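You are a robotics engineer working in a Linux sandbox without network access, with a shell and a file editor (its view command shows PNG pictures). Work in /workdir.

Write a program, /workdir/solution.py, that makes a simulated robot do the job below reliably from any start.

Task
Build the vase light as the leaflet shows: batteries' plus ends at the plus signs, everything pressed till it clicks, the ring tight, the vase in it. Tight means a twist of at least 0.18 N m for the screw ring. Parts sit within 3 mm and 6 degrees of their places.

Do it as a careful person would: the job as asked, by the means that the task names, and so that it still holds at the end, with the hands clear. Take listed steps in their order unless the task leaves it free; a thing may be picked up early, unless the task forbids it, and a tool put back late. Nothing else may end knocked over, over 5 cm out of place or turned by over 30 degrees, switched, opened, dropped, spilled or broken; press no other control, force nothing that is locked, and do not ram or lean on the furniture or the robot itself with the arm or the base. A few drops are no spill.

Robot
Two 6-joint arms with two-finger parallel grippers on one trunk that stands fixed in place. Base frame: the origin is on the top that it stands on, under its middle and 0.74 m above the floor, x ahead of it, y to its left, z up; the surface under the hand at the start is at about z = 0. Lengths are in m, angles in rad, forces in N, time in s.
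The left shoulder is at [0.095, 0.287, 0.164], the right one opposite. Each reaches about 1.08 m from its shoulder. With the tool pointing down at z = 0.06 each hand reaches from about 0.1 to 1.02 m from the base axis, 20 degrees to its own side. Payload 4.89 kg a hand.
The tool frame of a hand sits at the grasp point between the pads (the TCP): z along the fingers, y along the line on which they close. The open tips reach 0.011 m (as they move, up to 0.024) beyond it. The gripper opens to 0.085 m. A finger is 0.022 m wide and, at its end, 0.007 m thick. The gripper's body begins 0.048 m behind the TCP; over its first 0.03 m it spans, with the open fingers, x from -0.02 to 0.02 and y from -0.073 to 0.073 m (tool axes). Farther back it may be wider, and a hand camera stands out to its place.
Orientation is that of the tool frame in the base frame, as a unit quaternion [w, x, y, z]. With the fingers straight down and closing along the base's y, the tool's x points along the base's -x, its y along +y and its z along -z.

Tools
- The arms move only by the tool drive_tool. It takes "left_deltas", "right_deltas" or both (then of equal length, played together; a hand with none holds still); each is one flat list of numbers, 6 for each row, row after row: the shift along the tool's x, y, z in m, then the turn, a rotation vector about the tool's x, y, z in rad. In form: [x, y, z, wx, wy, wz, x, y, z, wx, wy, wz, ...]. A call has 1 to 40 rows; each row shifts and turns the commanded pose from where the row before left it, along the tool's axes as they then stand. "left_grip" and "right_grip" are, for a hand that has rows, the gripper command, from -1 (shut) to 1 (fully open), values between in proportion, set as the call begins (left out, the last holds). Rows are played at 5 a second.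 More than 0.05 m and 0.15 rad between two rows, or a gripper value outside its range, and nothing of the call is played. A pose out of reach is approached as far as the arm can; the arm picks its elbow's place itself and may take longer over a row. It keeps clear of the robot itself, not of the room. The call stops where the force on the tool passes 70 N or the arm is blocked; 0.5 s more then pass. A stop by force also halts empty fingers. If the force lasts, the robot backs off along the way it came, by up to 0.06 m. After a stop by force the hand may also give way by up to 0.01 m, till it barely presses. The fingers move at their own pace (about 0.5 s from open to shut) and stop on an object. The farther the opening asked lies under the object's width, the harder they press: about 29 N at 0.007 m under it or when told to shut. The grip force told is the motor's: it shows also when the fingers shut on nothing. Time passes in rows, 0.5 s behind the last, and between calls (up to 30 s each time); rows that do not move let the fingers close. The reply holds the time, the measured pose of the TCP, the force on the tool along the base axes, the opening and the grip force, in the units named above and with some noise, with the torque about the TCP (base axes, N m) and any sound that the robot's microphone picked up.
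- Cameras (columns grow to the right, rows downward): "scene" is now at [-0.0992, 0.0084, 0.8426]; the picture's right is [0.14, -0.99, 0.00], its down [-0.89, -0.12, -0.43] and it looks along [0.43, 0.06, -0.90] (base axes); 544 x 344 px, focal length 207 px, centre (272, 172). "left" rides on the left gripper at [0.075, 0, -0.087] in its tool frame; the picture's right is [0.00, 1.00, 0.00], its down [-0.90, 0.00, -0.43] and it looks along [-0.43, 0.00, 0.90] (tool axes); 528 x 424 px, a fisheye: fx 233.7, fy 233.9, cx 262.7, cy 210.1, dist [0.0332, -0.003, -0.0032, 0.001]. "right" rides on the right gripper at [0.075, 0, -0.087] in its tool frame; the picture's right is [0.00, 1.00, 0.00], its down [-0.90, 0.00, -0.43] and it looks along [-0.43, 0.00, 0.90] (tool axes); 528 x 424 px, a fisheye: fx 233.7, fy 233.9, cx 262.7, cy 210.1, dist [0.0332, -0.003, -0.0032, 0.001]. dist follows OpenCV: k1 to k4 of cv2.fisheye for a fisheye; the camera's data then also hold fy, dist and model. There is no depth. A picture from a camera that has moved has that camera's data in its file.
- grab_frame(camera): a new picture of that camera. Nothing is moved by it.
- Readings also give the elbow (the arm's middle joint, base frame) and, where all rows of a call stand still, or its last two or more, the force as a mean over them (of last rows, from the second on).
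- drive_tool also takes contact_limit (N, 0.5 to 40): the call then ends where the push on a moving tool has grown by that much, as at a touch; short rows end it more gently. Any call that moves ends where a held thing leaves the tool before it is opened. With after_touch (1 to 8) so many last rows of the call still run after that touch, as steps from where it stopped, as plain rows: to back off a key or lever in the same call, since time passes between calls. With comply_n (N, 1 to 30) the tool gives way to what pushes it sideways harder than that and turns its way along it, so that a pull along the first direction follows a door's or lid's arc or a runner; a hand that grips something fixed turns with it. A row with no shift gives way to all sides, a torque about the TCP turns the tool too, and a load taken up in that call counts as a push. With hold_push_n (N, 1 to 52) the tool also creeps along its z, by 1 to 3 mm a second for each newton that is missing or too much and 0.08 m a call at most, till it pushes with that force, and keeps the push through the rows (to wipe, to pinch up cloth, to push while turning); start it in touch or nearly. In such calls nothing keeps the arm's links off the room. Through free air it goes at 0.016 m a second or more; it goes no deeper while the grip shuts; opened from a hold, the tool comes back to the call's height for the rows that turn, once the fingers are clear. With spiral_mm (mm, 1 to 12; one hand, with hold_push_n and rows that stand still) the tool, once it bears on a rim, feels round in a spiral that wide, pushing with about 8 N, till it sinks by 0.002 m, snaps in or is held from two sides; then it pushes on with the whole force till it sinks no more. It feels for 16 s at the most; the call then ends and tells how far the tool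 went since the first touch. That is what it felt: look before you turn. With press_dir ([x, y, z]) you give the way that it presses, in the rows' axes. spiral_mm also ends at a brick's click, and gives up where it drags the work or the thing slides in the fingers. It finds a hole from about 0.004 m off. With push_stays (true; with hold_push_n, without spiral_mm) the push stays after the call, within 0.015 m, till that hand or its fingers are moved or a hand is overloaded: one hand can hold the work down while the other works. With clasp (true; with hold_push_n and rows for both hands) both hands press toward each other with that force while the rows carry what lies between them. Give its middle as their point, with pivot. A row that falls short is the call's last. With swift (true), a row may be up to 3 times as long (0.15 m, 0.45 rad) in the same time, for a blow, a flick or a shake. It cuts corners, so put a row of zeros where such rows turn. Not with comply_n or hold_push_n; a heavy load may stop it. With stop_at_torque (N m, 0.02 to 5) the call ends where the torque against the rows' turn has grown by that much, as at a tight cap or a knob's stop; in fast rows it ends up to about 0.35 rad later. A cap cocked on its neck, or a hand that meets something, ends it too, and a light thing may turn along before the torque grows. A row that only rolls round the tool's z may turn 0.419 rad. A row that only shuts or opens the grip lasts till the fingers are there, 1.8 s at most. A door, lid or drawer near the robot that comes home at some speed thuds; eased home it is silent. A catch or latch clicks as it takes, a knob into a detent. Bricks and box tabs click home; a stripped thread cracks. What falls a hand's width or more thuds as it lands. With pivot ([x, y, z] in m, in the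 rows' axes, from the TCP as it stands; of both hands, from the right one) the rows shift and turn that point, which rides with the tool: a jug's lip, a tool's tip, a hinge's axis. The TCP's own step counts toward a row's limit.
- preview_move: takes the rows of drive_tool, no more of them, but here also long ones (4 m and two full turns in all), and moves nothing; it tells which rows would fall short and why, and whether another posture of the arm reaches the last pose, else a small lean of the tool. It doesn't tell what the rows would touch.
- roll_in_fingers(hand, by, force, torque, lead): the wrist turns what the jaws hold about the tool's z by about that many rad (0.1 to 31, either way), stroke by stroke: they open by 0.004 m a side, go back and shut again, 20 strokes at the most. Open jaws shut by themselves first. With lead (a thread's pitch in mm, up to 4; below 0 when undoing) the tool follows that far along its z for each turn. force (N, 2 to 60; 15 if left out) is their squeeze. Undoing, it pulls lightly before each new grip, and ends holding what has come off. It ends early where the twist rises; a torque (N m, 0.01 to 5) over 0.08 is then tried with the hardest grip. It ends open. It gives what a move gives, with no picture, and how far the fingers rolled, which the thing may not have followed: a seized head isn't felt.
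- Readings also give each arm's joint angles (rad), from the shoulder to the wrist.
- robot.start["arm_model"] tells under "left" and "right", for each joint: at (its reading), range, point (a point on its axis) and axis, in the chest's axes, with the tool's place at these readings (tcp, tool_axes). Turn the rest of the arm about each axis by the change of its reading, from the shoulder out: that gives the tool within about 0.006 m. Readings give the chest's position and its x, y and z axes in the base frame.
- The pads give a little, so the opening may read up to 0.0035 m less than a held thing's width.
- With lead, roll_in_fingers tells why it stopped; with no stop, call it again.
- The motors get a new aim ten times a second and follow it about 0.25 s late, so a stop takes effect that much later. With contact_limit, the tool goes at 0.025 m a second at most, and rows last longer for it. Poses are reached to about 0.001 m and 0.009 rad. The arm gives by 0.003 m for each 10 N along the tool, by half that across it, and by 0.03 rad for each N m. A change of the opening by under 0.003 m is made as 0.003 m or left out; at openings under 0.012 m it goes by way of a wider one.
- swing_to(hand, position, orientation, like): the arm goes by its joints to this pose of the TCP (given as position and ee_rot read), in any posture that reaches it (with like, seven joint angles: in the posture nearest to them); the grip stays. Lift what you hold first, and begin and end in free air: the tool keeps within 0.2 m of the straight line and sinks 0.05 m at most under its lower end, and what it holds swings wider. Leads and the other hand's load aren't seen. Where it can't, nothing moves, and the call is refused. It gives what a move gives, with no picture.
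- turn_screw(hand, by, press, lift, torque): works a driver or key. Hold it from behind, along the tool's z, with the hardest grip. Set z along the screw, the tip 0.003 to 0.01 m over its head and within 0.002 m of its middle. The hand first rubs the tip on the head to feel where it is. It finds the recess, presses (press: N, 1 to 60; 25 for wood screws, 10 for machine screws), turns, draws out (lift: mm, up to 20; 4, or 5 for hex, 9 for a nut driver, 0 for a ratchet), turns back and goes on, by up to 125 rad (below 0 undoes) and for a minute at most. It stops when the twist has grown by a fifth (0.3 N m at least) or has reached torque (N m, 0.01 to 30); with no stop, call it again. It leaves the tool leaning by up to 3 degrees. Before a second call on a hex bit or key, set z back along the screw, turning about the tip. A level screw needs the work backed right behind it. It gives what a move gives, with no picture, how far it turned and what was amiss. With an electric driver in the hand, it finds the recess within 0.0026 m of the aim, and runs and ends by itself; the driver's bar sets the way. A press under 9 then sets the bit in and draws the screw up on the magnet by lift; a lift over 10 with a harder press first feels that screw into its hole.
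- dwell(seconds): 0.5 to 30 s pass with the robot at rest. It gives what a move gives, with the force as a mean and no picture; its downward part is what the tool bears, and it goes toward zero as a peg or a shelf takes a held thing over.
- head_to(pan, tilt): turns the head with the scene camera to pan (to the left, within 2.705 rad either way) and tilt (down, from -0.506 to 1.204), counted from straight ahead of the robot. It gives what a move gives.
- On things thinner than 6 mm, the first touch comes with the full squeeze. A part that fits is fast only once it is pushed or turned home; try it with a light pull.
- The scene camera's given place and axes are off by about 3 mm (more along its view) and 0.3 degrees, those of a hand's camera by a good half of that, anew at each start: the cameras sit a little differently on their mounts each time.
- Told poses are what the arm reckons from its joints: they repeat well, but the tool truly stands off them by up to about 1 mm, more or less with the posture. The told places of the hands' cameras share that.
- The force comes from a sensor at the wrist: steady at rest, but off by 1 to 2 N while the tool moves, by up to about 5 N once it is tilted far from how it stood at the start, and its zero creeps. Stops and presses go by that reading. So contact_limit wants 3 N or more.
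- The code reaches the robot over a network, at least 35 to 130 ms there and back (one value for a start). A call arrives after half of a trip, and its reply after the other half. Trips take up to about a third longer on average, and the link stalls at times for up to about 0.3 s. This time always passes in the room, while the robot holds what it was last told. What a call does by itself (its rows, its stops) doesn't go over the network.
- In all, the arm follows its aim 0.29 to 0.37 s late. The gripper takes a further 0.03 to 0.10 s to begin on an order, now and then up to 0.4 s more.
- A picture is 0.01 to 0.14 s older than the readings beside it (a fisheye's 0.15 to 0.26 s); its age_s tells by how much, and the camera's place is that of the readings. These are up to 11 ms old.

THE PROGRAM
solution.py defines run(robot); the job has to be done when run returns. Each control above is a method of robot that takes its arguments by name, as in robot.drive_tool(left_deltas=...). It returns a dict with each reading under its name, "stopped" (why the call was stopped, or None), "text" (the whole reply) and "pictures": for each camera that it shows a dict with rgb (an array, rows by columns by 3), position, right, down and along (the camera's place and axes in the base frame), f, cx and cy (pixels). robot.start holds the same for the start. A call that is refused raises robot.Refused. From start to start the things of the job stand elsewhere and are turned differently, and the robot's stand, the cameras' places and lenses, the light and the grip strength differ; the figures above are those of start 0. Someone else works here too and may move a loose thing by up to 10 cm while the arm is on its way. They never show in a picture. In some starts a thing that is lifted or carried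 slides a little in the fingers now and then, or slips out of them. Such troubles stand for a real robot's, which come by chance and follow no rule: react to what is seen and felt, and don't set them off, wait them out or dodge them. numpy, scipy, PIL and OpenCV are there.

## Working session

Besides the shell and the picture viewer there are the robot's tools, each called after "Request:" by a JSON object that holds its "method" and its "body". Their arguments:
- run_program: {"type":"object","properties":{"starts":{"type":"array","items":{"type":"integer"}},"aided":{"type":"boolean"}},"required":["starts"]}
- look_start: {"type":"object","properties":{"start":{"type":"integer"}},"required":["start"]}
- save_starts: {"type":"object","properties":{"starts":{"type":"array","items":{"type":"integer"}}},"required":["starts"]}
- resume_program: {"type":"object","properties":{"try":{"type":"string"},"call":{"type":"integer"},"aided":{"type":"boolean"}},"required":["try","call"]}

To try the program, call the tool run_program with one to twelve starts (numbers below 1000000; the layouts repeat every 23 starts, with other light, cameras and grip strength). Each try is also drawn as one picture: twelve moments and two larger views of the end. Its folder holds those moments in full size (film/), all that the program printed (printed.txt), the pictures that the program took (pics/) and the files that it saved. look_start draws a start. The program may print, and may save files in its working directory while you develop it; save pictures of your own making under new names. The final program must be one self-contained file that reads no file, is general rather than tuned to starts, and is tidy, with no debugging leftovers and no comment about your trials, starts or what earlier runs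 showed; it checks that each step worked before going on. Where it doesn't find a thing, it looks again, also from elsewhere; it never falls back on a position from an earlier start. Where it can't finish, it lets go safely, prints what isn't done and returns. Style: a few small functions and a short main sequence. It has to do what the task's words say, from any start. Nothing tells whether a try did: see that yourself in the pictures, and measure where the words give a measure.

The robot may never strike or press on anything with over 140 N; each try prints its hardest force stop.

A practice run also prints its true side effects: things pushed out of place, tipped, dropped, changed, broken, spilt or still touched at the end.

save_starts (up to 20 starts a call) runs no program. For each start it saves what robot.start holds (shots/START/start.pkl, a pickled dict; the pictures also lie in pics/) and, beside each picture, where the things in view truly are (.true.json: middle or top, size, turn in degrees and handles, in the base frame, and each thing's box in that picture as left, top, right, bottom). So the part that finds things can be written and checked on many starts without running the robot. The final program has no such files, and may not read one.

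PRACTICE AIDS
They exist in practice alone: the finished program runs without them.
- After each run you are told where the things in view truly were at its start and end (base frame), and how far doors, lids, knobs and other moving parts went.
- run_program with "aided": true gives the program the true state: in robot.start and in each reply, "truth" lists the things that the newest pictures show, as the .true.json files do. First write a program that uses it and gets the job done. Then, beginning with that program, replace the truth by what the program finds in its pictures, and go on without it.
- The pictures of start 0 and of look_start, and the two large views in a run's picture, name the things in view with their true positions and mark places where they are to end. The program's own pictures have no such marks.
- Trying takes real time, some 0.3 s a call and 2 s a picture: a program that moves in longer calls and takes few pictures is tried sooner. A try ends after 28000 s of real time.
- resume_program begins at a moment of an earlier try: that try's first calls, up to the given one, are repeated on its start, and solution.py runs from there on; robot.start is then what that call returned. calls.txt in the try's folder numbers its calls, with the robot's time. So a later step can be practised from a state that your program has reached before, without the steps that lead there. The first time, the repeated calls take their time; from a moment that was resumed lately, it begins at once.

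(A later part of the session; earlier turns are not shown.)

```bash
cd /workdir; ls; wc -l src/*; cat src/g_job.py
```

```text
dev
log.txt
pics
runs
shots
solution.py
src
src_v1
src_v2
src_v3
src_v4
src_v5
src_v6
start0
tab.py
   76 src/a_head.py
   89 src/b_kit.py
  102 src/c_body.py
  402 src/d_see.py
  264 src/e_room.py
  268 src/f_arm.py
  489 src/g_job.py
 1690 total


# ---------------------------------------------------------------------------- choosing grips and places

def best_of(merit):
    """The index of the best merit, or of one nearly as good, so that a second try differs from the first."""
    return np.unravel_index(np.argmax(merit + RANDOM.uniform(0, 0.5, merit.shape)), merit.shape)


def grips(part, lean=0.0, yaw=0.0):
    """Poses of the TCP in the part's frame; with a yaw of a quarter turn, the fingers span the handle's length."""
    count = 24 if part.handle[0] == part.handle[1] else 2
    return pose(*part.grip_at, yaw) @ spins(count) @ pose(z=-0.016, pitch=lean) @ pose(z=0.016) @ TOOL_DOWN


def rate_picks(arm, part, place, tools, least=0.002):
    blocks = arm.room.blocks(without=[part, PLINTH] if place[2, 3] > ON_PLINTH else [part])
    return arm.rate(approach(place @ tools), blocks, part.opening_for(tools[0]), least=least)


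def rate_seats(arm, part, plinth, tools):
    """How well each grip suits the arm at the part's seat, once the parts that come before it are fitted."""
    before = STEPS[:STEPS.index(part)]
    blocks = arm.room.blocks(without=[PLINTH] + [form for other in [*before, part] for form in other.forms])
    blocks += [other.block(other.on(plinth)) for other in before
               if other.kind != "battery" and other.seat[:2] != part.seat[:2]]
    merit = arm.rate(approach(part.on(plinth) @ tools), blocks, part.width_in(tools[0]) + 0.012)
    if part == RING and len(tools) > 1:     # it needs room for a stroke
        return np.min([np.roll(merit, k) for k in range(6)], 0)
    return merit


def can_finish(arms, plinth):
    """Whether, with the plinth at this pose, some hand gets at the place of each part that is still to come."""
    return all(any(np.isfinite(rate_seats(arm, part, plinth, grips(part))).any() for arm in arms)
               for part in STEPS if part not in arms[0].room.fitted)


def direct_grip(arms, part, place, plinth):
    """The arm and the grip that can both take the part from this place and seat it, or None."""
    seats = np.array([rate_seats(arm, part, plinth, grips(part)) for arm in arms])
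    merit = np.array([rate_picks(arm, part, place, grips(part)) for arm in arms])
    merit += seats if part.kind == "battery" else seats.max(1, keepdims=True)
    which, grip = best_of(merit)
    return (arms[which], grips(part)[grip]) if np.isfinite(merit).any() else None


def best_grip(arms, part, place, tools):
    """The arm, and the one of these grips, that best take the part from this place; or None."""
    merit = np.array([rate_picks(arm, part, place, tools) for arm in arms])
    which, grip = best_of(merit)
    return (arms[which], tools[grip]) if np.isfinite(merit).any() else None


def is_in_bay(part, place):
    return part.kind == "battery" and place[2, 3] > ON_PLINTH


def bay_yaw(room, place):
    """The yaw of a grip in the bay: mostly from end to end, if the battery lies so that the fingers fit."""
    bay = room.places[PLINTH] @ pose(*BAY), BAY_SIZE, 0.0
    fits = all(is_over(place @ pose(x, y), bay) for x in (-0.035, 0.035) for y in (-0.011, 0.011))
    return np.pi / 2 * (fits and RANDOM.random() < 0.7)


def any_grip(arms, part, place):
    """The arm and the most upright grip that can take the part, if need be with the pads' edges; or None."""
    yaws = [bay_yaw(arms[0].room, place)] if is_in_bay(part, place) else [0, np.pi / 2]
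    for aside, lean, yaw in product((0, 0.008), (0, 0.2, 0.35, 0.5, 0.7), yaws):
        tools = np.concatenate([grips(part, a * lean, yaw) @ pose(b * aside) for a in (-1, 1) for b in (-1, 1)])
        plan = part.width_in(tools[0]) < 0.07 and best_grip(arms, part, place, tools)
        if plan:
            return plan
    return None


def free_spot(arm, suits=lambda spot: True):
    """A bare place on the table, near to where the load stood, where the hand can set it down and that suits."""
    part = arm.load
    for margin in (0.04, 0.015):
        points = RANDOM.permutation(arm.room.bare_spots(np.hypot(*part.size[:2]) / 2 + margin))[:1500]
        spots = [pose(*point, RANDOM.uniform(-np.pi, np.pi)) for point in points]
        for spot in sorted(spots, key=lambda spot: apart(spot, arm.taken_from)):
            if rate_picks(arm, part, spot, inv(arm.held)[None], margin / 2 - 0.005)[0] > -2 and suits(spot):
                return spot
    raise Trouble(f"there is no free place for the {part.name}")


def plan_shift(arms):
    """An arm, a grip and a short, free slide of the plinth after which all parts can be seated."""
    room = arms[0].room
    start = room.places[PLINTH]
    slides = RANDOM.normal(0, [0.08, 0.08, 0.7], (1500, 3))
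    sizes = norm(slides * [1, 1, 0.06], axis=1)
    for x, y, yaw in slides[np.argsort(sizes)][np.sort(sizes) > 0.03]:
        way, nearly = line(start, start @ pose(x, y, yaw=yaw), 0.02), start @ pose(0.6 * x, 0.6 * y, yaw=0.6 * yaw)
        if room.can_slide(way) and can_finish(arms, way[-1]) and can_finish(arms, nearly):
            merit = np.min([[rate_picks(arm, PLINTH, at, grips(PLINTH)) for arm in arms] for at in (start, *way)], 0)
            if np.isfinite(merit).any():
                which, grip = best_of(merit)
                return arms[which], grips(PLINTH)[grip], way[-1]
    raise Trouble("the plinth stands where the hands can't work on it")


# ---------------------------------------------------------------------------- taking and putting down

def lookouts(arm, goal, opening):
    """Two poses, in the goal's frame, to look at it from: where there is room, with the camera nearly over it."""
    for height in (HOVER, NEAR):
        aside = 0.04 - (height + 0.055) * max(goal[2, 0], 0)
        offsets = np.array([pose(-share * aside, 0, -height) for share in (1, 0.5, 0)])
        room = arm.clearance(joints_at(arm.hand, goal @ offsets), arm.room.blocks(), opening, arm.load)
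        yield offsets[np.argmax(room >= min(0.008, room[-1] - 0.001))]


def home_in(arm, thing, goal, merit, opening=None):
    """Comes down to just short of goal(), looking at the thing twice; False if it is gone or merit() rules it out."""
    planned = goal()
    high, low = lookouts(arm, planned, opening or arm.opening)

    def is_there(closely):
        return (arm.room.locate(arm, thing, closely)
                and norm(step_between(planned, goal()) * [1, 1, 1, 0.1, 0.1, 0.1]) < 0.025)

    arm.travel([planned @ high, planned @ low, *approach(planned)], opening)
    if is_there(closely=False) and np.isfinite(merit()).any():
        arm.move(goal() @ low)
        if is_there(closely=True):
            arm.move(backed(goal(), NEAR))
            return True
        arm.move(planned @ high)
    return False


def come_over(arm, part, grip):
    """Brings the open fingers over the part; False if it is not as it was."""
    places = arm.room.places
    return home_in(arm, part, goal=lambda: places[part] @ grip, opening=part.opening_for(grip),
                   merit=lambda: rate_picks(arm, part, places[part], grip[None]))


def grasp(arm, part, grip):
    """Feels its way down beside the part and shuts the fingers on it."""
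    room, place = arm.room, arm.room.places[part]
    if is_in_bay(part, place):      # there is little room beside it, so each try takes it at another point
        grip = grip @ pose(RANDOM.uniform(-0.2, 0.2) * norm(grip[:2, 0] * part.handle))
        arm.drive(opening=part.width_in(grip) + 0.006, rest=1)
    goal, uneven = place @ grip, room.is_perched(part) or place[2, 3] > ON_PLINTH
    arm.settle(backed(goal, FEEL_FROM))
    touched = arm.lower(backed(goal, -0.012 * uneven), goal[:3, 2])
    if step_between(arm.tool, goal)[2] > (0.012 if uneven else 0.003) + 0.013 * norm(goal[:2, 2]):
        arm.bar(goal)
        tips = [arm.tool @ pose(0, side * (arm.opening / 2 + 0.004), FINGERTIPS) for side in (-1, 1)]
        room.snags += [(tip, (0.01, 0.002, 0.002), 0.0) for tip in tips if touched]
        raise Trouble(f"the fingers don't get down beside the {part.name}")
    if uneven and touched:
        arm.drive([backed(arm.aim, 0.04 * arm.opening)])    # the fingers reach farther as they shut
        grip = backed(grip, max(step_between(arm.tool, goal)[2], 0))
    arm.drive(opening=0.0, rest=1)
    arm.opening = max(arm.read("gripper_width"), 0.012) if uneven else part.width_in(grip)
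    arm.load, arm.held, arm.taken_from = part, inv(grip), room.places.pop(part)
    arm.check_grip()
    room.snags, room.jammed = [], None


def take(arm, part, grip):
    """Grips the part; False if it is not as it was."""
    is_there = come_over(arm, part, grip)
    if is_there:
        grasp(arm, part, grip)
    return is_there


def release(arm, rise):
    part = arm.load
    arm.room.places[part] = arm.tool @ arm.held
    arm.load = None
    arm.drive(opening=arm.opening + (0.006 if part.kind == "battery" else 0.012), rest=1)
    arm.move(backed(arm.aim, rise))


def lift(arm):
    """Lifts the load. What lies on the plinth is first tried with a light pull, and let go if it is fast."""
    part, start = arm.load, arm.aim
    if arm.taken_from[2, 3] > ON_PLINTH:
        arm.drive([pose(z=0.008) @ start], rest=3)
        if arm.read("contact_force")[2] < -4:
            arm.drive([start], rest=2)
            release(arm, HOVER)
            arm.room.lost(part, start)
            raise Trouble(f"the plinth comes up with the {part.name}")
    arm.move(backed(start, HOVER))


def set_down(arm, spot):
    part, goal = arm.load, spot @ inv(arm.held)
    arm.travel(approach(goal))
    arm.move(pose(z=FEEL_FROM) @ goal)
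    arm.lower(pose(z=-0.012 - arm.slid()) @ goal, -UP)
    arm.check_grip()
    if arm.tool[2, 3] > goal[2, 3] + 0.012 + arm.slid():
        arm.room.snags.append(part.block(spot))
        raise Trouble(f"something is in the way under the {part.name}")
    arm.held = inv(arm.tool) @ frame((arm.tool @ arm.held)[:3, 3] * [1, 1, 0], spot[:3, :3])
    release(arm, HOVER)
    if part.leans:      # it has tipped over
        arm.room.lost(part, spot)


def shift_plinth(arms):
    arm, grip, goal = plan_shift(arms)
    if take(arm, PLINTH, grip):
        arm.drive(line(arm.aim, goal @ inv(arm.held), 0.012), rest=2)
        if RING in arm.room.fitted:     # it is held by the ring, which may have come loose
            tighten(arm)
        release(arm, HOVER)
        arm.room.locate(arm, PLINTH)


def make_room(arms, part, place):
    """Moves the plinth, or else another part, that stands next to this one."""
    room = arms[0].room
    if room.is_by_plinth(part):
        shift_plinth(arms)
        return
    plans = [(any_grip(arms, other, near), other) for other, near in room.places.items()
             if other not in (part, PLINTH) and apart(near, place) < 0.09]
    for (arm, grip), other in [plan for plan in plans if plan[0]][:1]:
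        if take(arm, other, grip):
            lift(arm)
            set_down(arm, free_spot(arm))


def reach_for(arms, part):
    """An arm and a grip for the part. If there is none, room is made and the part is looked for anew."""
    place = arms[0].room.places[part]
    plan = any_grip(arms, part, place)
    if not plan:
        make_room(arms, part, place)
        arms[0].room.lost(part, place)
        raise Trouble(f"no hand gets at the {part.name}")
    return plan


def slanted_grip(arms, part, place):
    """The arm and the grip that can take a fallen part so as to put it down a quarter turn farther up; or None."""
    tools = [grips(part, lean)[:1 if part.tipped == 1 else None] for lean in (0.75, 0.85, 0.95)]
    return best_grip(arms, part, place, np.concatenate(tools))


def turn_up(arms, part):
    """Looks closely at a fallen part and turns it up by a quarter turn; if it can't, lays it elsewhere."""
    places = arms[0].room.places
    arm, grip = reach_for(arms, part)
    if not come_over(arm, part, grip):
        return
    slanted = not arm.room.is_perched(part) and slanted_grip(arms, part, places[part])
    if slanted:
        arm.move(backed(arm.aim, HOVER - NEAR))
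        arm, grip = slanted
        arm.travel(approach(places[part] @ grip), part.opening_for(grip))
    grasp(arm, part, grip)
    lift(arm)
    if slanted:
        arm.load = LEANING_COVER if part.kind == "cover" else part.forms[part.tipped - 1]
        arm.held = arm.held @ pose(yaw=np.arctan2(-grip[0, 1], grip[1, 1])) @ turned_up(part, arm.load)
    set_down(arm, free_spot(arm, lambda spot: arm.load.tipped < 1 or slanted_grip(arms, arm.load, spot)))


def fetch(arms, part):
    """Ends with the part in a hand that can seat it; what stands awkwardly is first moved."""
    room = arms[0].room
    for _ in range(8):
        place, plinth = room.search(arms, part), room.search(arms, PLINTH)
        if not can_finish(arms, plinth):
            shift_plinth(arms)
            continue
        plan = place[2, 3] < ON_PLINTH and not room.is_perched(part) and direct_grip(arms, part, place, plinth)
        arm, grip = plan or reach_for(arms, part)
        if take(arm, part, grip):
            lift(arm)
            if plan:
                return arm
            set_down(arm, free_spot(arm, lambda spot: direct_grip(arms, part, spot, plinth)))
    raise Trouble(f"the {part.name} could not be picked up")


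# ---------------------------------------------------------------------------- screwing the ring on

def roll_range(arm):
    """How far the hand can roll back and ahead where it stands."""
    angles = np.linspace(-6, 6, 121)
    joints = joints_at(arm.hand, arm.aim) - np.outer(angles, np.eye(6)[5])
    room = arm.clearance(joints, arm.room.blocks(without=[PLINTH]), arm.opening + 0.012, other=arm.other.spheres()[0])
    blocked = angles[room < min(0.001, room[60] - 0.002)]
    return blocked[blocked < 0].max(initial=-6) + 0.1, blocked[blocked > 0].min(initial=6) - 0.1


def run_down(arm):
    """Turns the ring, which stands on its thread, stroke by stroke till it meets its stop; False if it meets none."""
    start, turned, angle = arm.aim, 0.0, 0.0
    first, last = roll_range(arm)

    def turn_to(goal, pace, press, **options):
        stroke = np.linspace(angle, goal, int(abs(goal - angle) / pace) + 2)[1:]
        sunk = np.minimum(turned + np.maximum(stroke - angle, 0), THREAD_ANGLE) * THREAD_PITCH / (2 * np.pi)
        stopped = arm.drive([start @ pose(z=z + press, yaw=a) for a, z in zip(stroke, sunk)], **options)
        return joints_at(arm.hand, start)[5] - joints_at(arm.hand, arm.aim)[5], stopped

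    for _ in range(40):
        if angle > last - 0.3:
            arm.drive(opening=RING.handle[0] + 0.012, rest=1)
            angle, _ = turn_to(first, 0.4, 0)
            arm.drive(opening=0.0, rest=1)
            arm.opening = RING.handle[0]
            arm.check_grip()
        quick = THREAD_ANGLE - 1.3 - turned
        goal, pace = (min(last, angle + quick), 0.3) if quick > 0.3 else (last, 0.08)
        now, stopped = turn_to(goal, pace, 0.0015, stop_at_torque=0.12)
        turned, angle = turned + now - angle, now
        print("ring", round(turned, 2), round(angle, 2), arm.read("moment"), arm.read("contact_force"))  # DEBUG
        if stopped and (last - angle > 0.3 or turned > THREAD_ANGLE + 4):
            return True
        if turned > THREAD_ANGLE + 6:
            break
    return False


def tighten(arm):
    """Twists the ring in small steps, bearing down on it so that the plinth stays; tells whether it is tight."""
    arm.drive([backed(arm.aim, -0.005)], rest=2)
    for _ in range(7):
        arm.drive([arm.aim @ pose(yaw=0.04)], rest=2)
        print("tighten", arm.read("moment"), arm.read("contact_force"))  # DEBUG
        if arm.read("moment")[2] > 0.32:
            break
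    twist = arm.read("moment")[2]
    print(f"The ring bears a twist of {twist:.2f} N m.")
    arm.drive([backed(arm.aim, 0.005)])
    return twist > 0.25


# ---------------------------------------------------------------------------- fitting

def over_seat(arm, part, tools, opening=None):
    """Comes to just over the part's seat, with one of the poses tools() in the part's frame; gives the pose at home."""
    room = arm.room
    for _ in range(4):
        plinth = room.search([arm], PLINTH)
        merit = rate_seats(arm, part, plinth, tools())
        if np.isinf(merit).all():
            break
        if part == RING:    # rolled back, for a long first stroke
            merit += 3 * np.nan_to_num(joints_at(arm.hand, part.on(plinth) @ tools())[:, 5])
        best, = best_of(merit)

        def home():
            return part.on(room.places[PLINTH]) @ tools()[best]

        if home_in(arm, PLINTH, home, lambda: rate_seats(arm, part, room.places[PLINTH], tools())[best], opening):
            return home()
    raise Trouble(f"the {arm.hand} hand can't get over the place of the {part.name}")


def seat(arm):
    """Puts the load in its place and presses it in; tells whether it is home."""
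    room, part = arm.room, arm.load
    turns = spins(24 if part.is_round else 2 if part == COVER else 1)
    home = over_seat(arm, part, lambda: turns @ inv(arm.held))
    arm.settle(backed(home, FEEL_FROM))
    arm.clicked = False
    touched = arm.feel(FEEL_FROM + 0.006 + arm.slid(), 5, 0.002)
    print(part.name, "touch", (step_between(arm.tool, home)[:3] * 1000).round(1), touched)  # DEBUG
    if touched and not arm.clicked and (part.clicks or step_between(arm.tool, home)[2] > part.rests + 0.002):
        arm.feel(step_between(arm.tool, home)[2] + 0.012, 22 if part.clicks else 6 if part == VASE else 12, 0.0012)
        print(part.name, "pressed", (step_between(arm.tool, home)[:3] * 1000).round(1), arm.clicked)  # DEBUG
    arm.check_grip()
    high = step_between(arm.tool, home)[2]
    if not (arm.clicked or touched and -0.005 - arm.slid() < high < part.rests + 0.004):
        raise Trouble(f"the {part.name} does not go in")
    if part.clicks and not arm.clicked:
        if not room.locate(arm, PLINTH) or apart(part.on(room.places[PLINTH]), home @ arm.held) > 0.004:
            raise Trouble(f"the {part.name} is not over its place")
    return finish(arm, arm.clicked or not part.clicks)


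def finish(arm, is_home):
    """Lets go of a part that is in its place, after screwing it tight if it is the ring."""
    part = arm.load
    if part == RING:
        is_home = any(run_down(arm) and tighten(arm) for _ in range(2))
    release(arm, HOVER)
    if part == VASE and not arm.room.shows_vase(arm):
        arm.room.lost(VASE, arm.room.places[VASE])
        return False
    return is_home


def press_home(arms, part):
    """Presses a part that lies in its place with the shut fingertips; tells whether it is home."""
    tips = pose(z=part.size[2] + FINGERTIPS - part.grip_at[2]) @ grips(part)
    arm = max(arms, key=lambda arm: rate_seats(arm, part, arm.room.places[PLINTH], tips).max())
    home = over_seat(arm, part, lambda: tips, 0.0)
    arm.settle(backed(home, part.rests + 0.008))
    arm.clicked = False
    touched = arm.feel(part.rests + 0.023, 30, 0.0012)
    high = step_between(arm.tool, home)[2]
    print(part.name, "fingertips: ", round(high * 1000, 1), arm.clicked)  # DEBUG
    arm.move(backed(home, HOVER))
    is_home = arm.clicked or touched and abs(high) < 0.002
    arm.room.jammed = None if is_home else part
    return is_home


def fit_once(arms, part):
    """One try at a part, from wherever it is; tells whether it is home."""
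    room = arms[0].room
    for _ in range(6):
        if room.form_of(part).tipped:
            turn_up(arms, room.form_of(part))
    room.search(arms, PLINTH)
    place = room.search(arms, part)
    if not room.is_in_seat(part) or part == room.jammed:
        return seat(fetch(arms, part))
    if part == RING:
        arm, grip = direct_grip(arms, part, place, room.places[PLINTH]) or reach_for(arms, part)
        return take(arm, part, grip) and finish(arm, False)
    return not part.clicks or press_home(arms, part)


def back_off(arms):
    for arm in arms:
        if arm.aim[2, 3] < 0.13 and not arm.load and arm.read("grasp_force") > 5 and arm.read("gripper_width") > 0.003:
            arm.drive(opening=min(arm.read("gripper_width") + 0.008, OPEN), rest=1)
        if arm.load == PLINTH:
            release(arm, HOVER)
        arm.rise(0.2)


def put_back(arms):
    for arm in arms:
        if arm.load:
            set_down(arm, free_spot(arm))


def fit(arms, part, tried):
    room = arms[0].room
    if tried % 4 == 3:      # what was ruled out gets another chance
        room.snags.clear()
        room.barred.clear()
    back_off(arms)
    put_back(arms)
    if not fit_once(arms, part):
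        raise Trouble("it is not home")
    room.places.pop(part, None)
    room.fitted.append(part)


def let_go(arms, tried):
    """Empties the hands, on a free place if there is one, else on what is under them."""
    back_off(arms)
    for arm in arms:
        if arm.load and tried > 1:
            arm.lower(pose(z=-arm.aim[2, 3]) @ arm.aim, -UP)
            release(arm, HOVER)
    put_back(arms)


def works(name, step, tries=12):
    """Repeats a step till it runs without trouble; tells whether it did."""
    for tried in range(tries):
        try:
            step(tried)
            return True
        except Exception as trouble:
            print(f"{name}: {trouble}")
            if not isinstance(trouble, Trouble): import traceback; print(traceback.format_exc())  # DEBUG
    return False


def run(robot):
    room = Room(robot)
    room.arms = arms = [Arm(robot, hand, room) for hand in SIDE]
    arms[0].other, arms[1].other = arms[1], arms[0]
    if works("survey", room.survey) and all(works(part.name, partial(fit, arms, part)) for part in STEPS):
        print("The vase light is built.")
    else:
        works("letting go", partial(let_go, arms), 4)
        print("Not in place:", ", ".join(part.name for part in STEPS if part not in room.fitted))
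```

```bash
cd /workdir; cat src/a_head.py src/b_kit.py src/c_body.py
```

```text
"""Builds the vase light: batteries, cover, lamp puck, diffuser cap, screw ring, knob and vase.

The hands' cameras find each part by its colours and its outline. The arm that gets at it takes it, feels it
into its place and presses or screws it home. A part that was moved or has fallen is looked for anew.

Lengths are in m, angles in rad, forces in N. A pose is a 4 x 4 matrix in the base frame; a
thing's own frame lies under its middle, with x along its length.
"""
from copy import copy
from dataclasses import dataclass, replace
from functools import cache, cached_property, partial
from itertools import product

import cv2
import numpy as np
from numpy.linalg import inv, norm
from scipy.ndimage import map_coordinates
from scipy.sparse.csgraph import dijkstra
from scipy.spatial import ConvexHull
from scipy.spatial.distance import cdist
from scipy.spatial.transform import Rotation


class Trouble(Exception):
    """A step did not work."""


# ---------------------------------------------------------------------------- poses

RANDOM = np.random.default_rng(0)
UP = np.array([0.0, 0.0, 1.0])
TOOL_DOWN = np.diag([-1.0, 1.0, -1.0, 1.0])


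def frame(position, rotation):
    result = np.zeros(rotation.shape[:-2] + (4, 4))
    result[..., :3, :3], result[..., :3, 3], result[..., 3, 3] = rotation, position, 1.0
    return result


def pose(x=0.0, y=0.0, z=0.0, yaw=0.0, pitch=0.0):
    return frame([x, y, z], Rotation.from_euler("ZY", [yaw, pitch]).as_matrix())


def spins(count):
    return np.array([pose(yaw=yaw) for yaw in np.linspace(0, 2 * np.pi, count, endpoint=False)])


def transformed(by, points):
    return points @ np.swapaxes(by[..., :3, :3], -1, -2) + by[..., None, :3, 3]


def step_between(a, b):
    """The shift and the rotation vector that lead from pose a to pose b, along a's axes."""
    change = inv(a) @ b
    return np.concatenate([change[..., :3, 3], Rotation.from_matrix(change[..., :3, :3]).as_rotvec()], -1)


def stepped(a, step):
    return a @ frame(step[..., :3], Rotation.from_rotvec(step[..., 3:]).as_matrix())


def line(a, b, spacing=0.04):
    """Poses along the straight way from a to b, without a."""
    step = step_between(a, b)
    count = int(max(norm(step[:3]) / spacing, norm(step[3:]) / 0.14)) + 1
    return stepped(a, np.outer(np.arange(1, count + 1) / count, step))


def is_aslant(place):
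    return place[2, 2] < 0.995


def apart(a, b):
    return norm(a[:2, 3] - b[:2, 3])

# ---------------------------------------------------------------------------- the kit

@dataclass(frozen=True)
class Part:
    name: str
    size: tuple             # length, width, height
    corner: float           # radius of the outline's corners
    grip_at: tuple          # where the TCP stands to hold it
    handle: tuple           # length and width of what the fingers close on
    seat: tuple = ()        # x, y, z and yaw of its place, in the plinth's frame
    rests: float = 0        # how high over its place it rests before it is pressed or screwed in
    tipped: float = 0       # 1 if it lies on its side, with x pointing to its top; 2 if it stands on its head

    @property
    def kind(self):
        return self.name.split()[-1]

    @property
    def clicks(self):
        return self.kind in ("battery", "cover", "puck", "knob")

    @property
    def is_round(self):
        return self.size[0] == self.size[1]

    @property
    def leans(self):
        return 0 < abs(self.tipped) < 1

    @property
    def forms(self):
        """The part upright, and in each of the ways that it can lie after a fall."""
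        return FORMS[self.name]

    def width_in(self, grip):
        return norm(grip[:2, 1] * self.handle)

    def opening_for(self, grip):
        return self.width_in(grip) + 0.013

    def on(self, plinth):
        return plinth @ pose(*self.seat)

    def block(self, place):
        return place, self.size, self.corner


def tipped(part, quarters):
    """A round part after a fall by so many quarter turns."""
    width, _, height = part.size
    if quarters == 1:
        part = replace(part, size=(height, width, width), corner=0.003, handle=(height, width))
    return replace(part, grip_at=(0, 0, max(part.size[2], 0.031) / 2 + 0.016), tipped=quarters)


def turned_up(part, form):
    """The frame of a less tipped form in that of a fallen part."""
    return pose(z=part.size[2] / 2, pitch=(part.tipped - form.tipped) * np.pi / 2) @ pose(z=-form.size[2] / 2)


COLLAR, SHAFT, BAY = (0.062, 0.012), (0.012, -0.036), (-0.052, 0.012)
BAY_SIZE = (0.08, 0.0537, 0.018)
PLINTH = Part("plinth", (0.2, 0.11, 0.03), 0.008, (*COLLAR, 0.054), (0.051, 0.051))
# A battery's x points to its plus end.
BATTERY = Part("first battery", (0.05, 0.014, 0.014), 0, (0, 0, 0.028), (0.05, 0.014),
               (-0.068, 0.0126, 0.012, np.pi / 2), 0.004)
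SECOND_BATTERY = replace(BATTERY, name="second battery", seat=(-0.036, 0.0126, 0.012, np.pi / 2))
COVER = Part("battery cover", (0.086, 0.061, 0.019), 0.004, (0, 0, 0.032), (0.03, 0.014), (*BAY, 0.027), 0.0015)
PUCK = Part("lamp puck", (0.032, 0.032, 0.023), 0.016, (0, 0, 0.037), (0.032, 0.032), (*COLLAR, 0.03), 0.009)
CAP = Part("diffuser cap", (0.041, 0.041, 0.015), 0.0205, (0, 0, 0.026), (0.041, 0.041), (*COLLAR, 0.042))
RING = Part("screw ring", (0.056, 0.056, 0.032), 0.028, (0, 0, 0.028), (0.055, 0.055), (*COLLAR, 0.036), 0.004)
KNOB = Part("dimmer knob", (0.022, 0.022, 0.017), 0.011, (0, 0, 0.027), (0.021, 0.021), (*SHAFT, 0.03), 0.0015)
VASE = Part("vase", (0.056, 0.056, 0.115), 0.028, (0, 0, 0.11), (0.034, 0.034), (*COLLAR, 0.06))
STEPS = [BATTERY, SECOND_BATTERY, COVER, PUCK, CAP, RING, KNOB, VASE]
FORMS = {part.name: [part, tipped(part, 1), tipped(part, 2)] for part in (PUCK, CAP, RING, KNOB)}
SLOPES = (0.42, 0.6, -0.42, -0.6)    # in quarter turns, at which a fallen battery may lean on the plinth
FORMS |= {part.name: [part] + [replace(part, size=(0.044, 0.014, 0.044), grip_at=(0, 0, 0.035), tipped=slope)
                               for slope in SLOPES] for part in (BATTERY, SECOND_BATTERY)}
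FORMS[PLINTH.name] = [PLINTH]
FORMS[COVER.name] = [COVER, replace(COVER, grip_at=(0, 0, 0.029), handle=COVER.size[:2], tipped=2)]
FORMS[VASE.name] = [VASE, replace(tipped(VASE, 1), grip_at=(-0.015, 0, 0.038))]
# Stood on its end and leaning over this far, the cover tips the right way up when it is let go.
LEANING_COVER = replace(COVER, size=(0.1, 0.061, 0.086), tipped=0.88)
THREAD_PITCH, THREAD_ANGLE = 0.002, 4 * np.pi
IN_HOLDER = 0.008   # how high the batteries lie in their holder
ON_HOLDER = 0.011   # how high the holder is
ON_PLINTH = 0.009   # what lies higher than this lies on the plinth
LEAFLET_LEAN = pose(pitch=0.52)


# ---------------------------------------------------------------------------- the robot's shape

SIDE = {"left": 1, "right": -1}
UPPER_ARM, FOREARM, WRIST_STEP, WRIST_ASIDE, HAND_LENGTH = 0.425, 0.392, 0.1, 0.134, 0.242
FINGERTIPS = 0.024  # how far the shut fingers reach beyond the TCP
# Joints are counted as: heading, lift, elbow, and the hand's pitch, tilt and roll.
JOINT_LOW = np.array([-2.9, -1.5, 0.3, -1.0, -1.0, -2.9])
JOINT_HIGH = np.array([2.9, 1.8, 2.73, 1.0, 1.0, 2.9])
JOINT_COST = np.array([1.0, 0.8, 0.6, 0.5, 0.5, 0.3])
# Groups of an arm's spheres.
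COLUMN, TRUNK, LINKS, WRIST, HAND = slice(0, 3), slice(0, 13), slice(3, 31), slice(20, 35), slice(24, None)


def shoulder_of(hand):
    return np.array([0.06, 0.42 * SIDE[hand], 0.164])


def joints_at(hand, tools):
    """The joints, elbow up, that reach these poses of the TCP or stretch toward them; NaN where there are none."""
    wrist = tools[..., :3, 3] - HAND_LENGTH * tools[..., :3, 2] - shoulder_of(hand)
    with np.errstate(invalid="ignore"):
        out = np.sqrt(wrist[..., 0] ** 2 + wrist[..., 1] ** 2 - WRIST_ASIDE ** 2)
        heading = np.angle((wrist[..., 0] + 1j * wrist[..., 1]) * (np.nan_to_num(out) + 1j * SIDE[hand] * WRIST_ASIDE))
        turned = Rotation.from_euler("z", -heading) * Rotation.from_matrix((tools @ TOOL_DOWN)[..., :3, :3])
        pitch, tilt, roll = turned.as_euler("YXZ").T
        ahead, above = out - WRIST_STEP * np.cos(pitch), wrist[..., 2] + WRIST_STEP * np.sin(pitch)
        span = np.minimum(np.hypot(ahead, above), UPPER_ARM + FOREARM - 1e-6)
        elbow = np.arccos((span ** 2 - UPPER_ARM ** 2 - FOREARM ** 2) / (2 * UPPER_ARM * FOREARM))
    lift = np.arctan2(ahead, above) - np.arctan2(FOREARM * np.sin(elbow), UPPER_ARM + FOREARM * np.cos(elbow))
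    return np.stack([heading, lift, elbow, pitch, tilt, roll], -1)


def hand_spheres(opening, load):
    """Rows of x, y, z and radius that cover the gripper, its camera and its load, in the tool's frame."""
    spheres = [(0, 0, z, 0.042) for z in (-0.26, -0.22, -0.18, -0.14, -0.1)]
    spheres += [(0.075, 0, -0.1, 0.028), (0.04, 0, -0.115, 0.025), (-0.04, 0, -0.125, 0.025)]
    for side in (-1, 1):
        pad = side * opening / 2
        spheres += [(0, side * 0.052, -0.064, 0.022), (0, pad + side * 0.016, -0.035, 0.018),
                    (0, pad + side * 0.004, -0.008, 0.013), (0, pad + side * 0.002, 0.012, 0.012)]
    if load:
        radius = max(load.size[:2]) / 2
        spheres += [(0, 0, load.grip_at[2] - share * load.size[2], radius) for share in (0.3, 0.6)]
    return np.array(spheres)


def arm_shape(hand, joints, opening=0.085, load=None):
    """For each row of joints: the TCP's pose, and spheres that cover the whole arm."""
    heading, lift, elbow, pitch = (joints[:, i, None] for i in range(4))
    ahead = np.hstack([np.cos(heading), np.sin(heading), 0 * heading])
    inward = SIDE[hand] * np.cross(ahead, UP)
    shoulder = shoulder_of(hand) + 0 * ahead
    bend = shoulder + UPPER_ARM * (ahead * np.sin(lift) + UP * np.cos(lift))
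    wrist = bend + FOREARM * (ahead * np.sin(lift + elbow) + UP * np.cos(lift + elbow))
    knee = wrist + WRIST_ASIDE * inward
    flange = knee + WRIST_STEP * (ahead * np.cos(pitch) - UP * np.sin(pitch))
    turned = Rotation.from_euler("z", joints[:, 0]) * Rotation.from_euler("YXZ", joints[:, 3:])
    axes = turned.as_matrix() @ TOOL_DOWN[:3, :3]
    tools = frame(flange + HAND_LENGTH * axes[..., 2], axes)
    links = [(shoulder - 0.13 * UP, shoulder, 0.064, 3),
             (shoulder + 0.05 * inward, shoulder + 0.158 * inward, 0.06, 3),
             (shoulder + 0.138 * inward, bend + 0.138 * inward, 0.054, 7),
             (bend + 0.03 * inward, bend + 0.16 * inward, 0.06, 3),
             (bend, wrist + 0.09 * (wrist - bend), 0.043, 8),
             (wrist - 0.03 * inward, knee, 0.042, 4),
             (knee, flange, 0.042, 3)]
    covers = hand_spheres(opening, load)
    centres = [np.linspace(a, b, count, axis=1) for a, b, _, count in links] + [transformed(tools, covers[:, :3])]
    radii = np.concatenate([[radius] * count for *_, radius, count in links] + [covers[:, 3]])
    return tools, np.dstack([np.hstack(centres), np.tile(radii, (len(joints), 1))])


def gap_to_spheres(spheres, others):
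    """For each set of spheres, the smallest gap to the others (one set for all, or one for each)."""
    a, b = spheres[..., :3], others[..., :3]
    squared = (a * a).sum(-1)[..., None] + (b * b).sum(-1)[..., None, :] - 2 * a @ np.swapaxes(b, -1, -2)
    return (np.sqrt(np.abs(squared)) - spheres[..., 3, None] - others[..., None, :, 3]).min((-1, -2))


def gap_to_blocks(spheres, blocks):
    """The same for blocks, each given by the pose of its foot, its size and its corner radius."""
    gap = np.full(len(spheres), np.inf)
    for foot, size, corner in blocks:
        half = np.array(size) / 2
        outside = np.abs(transformed(inv(foot), spheres[..., :3]) - half * UP) - half + [corner, corner, 0]
        sideways = norm(np.maximum(outside[..., :2], 0), axis=-1) - corner
        distance = np.hypot(np.maximum(sideways, 0), np.maximum(outside[..., 2], 0))
        gap = np.minimum(gap, (distance - spheres[..., 3]).min(-1))
    return gap


def is_over(place, block):
    foot, size, _ = block
    return (abs(step_between(foot, place)[:2]) < np.array(size[:2]) / 2).all()


CAMERA_POST = [(pose(), (0.095, 0.095, 0.09), 0.047),
               (pose(-0.025, 0, 0.085), (0.2, 0.056, 0.018), 0.0),
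               (pose(0, 0, 0.1, pitch=-0.24), (0.05, 0.04, 0.28), 0.02),
               (pose(-0.07, 0, 0.35, pitch=-0.1), (0.07, 0.05, 0.6), 0.025)]
```

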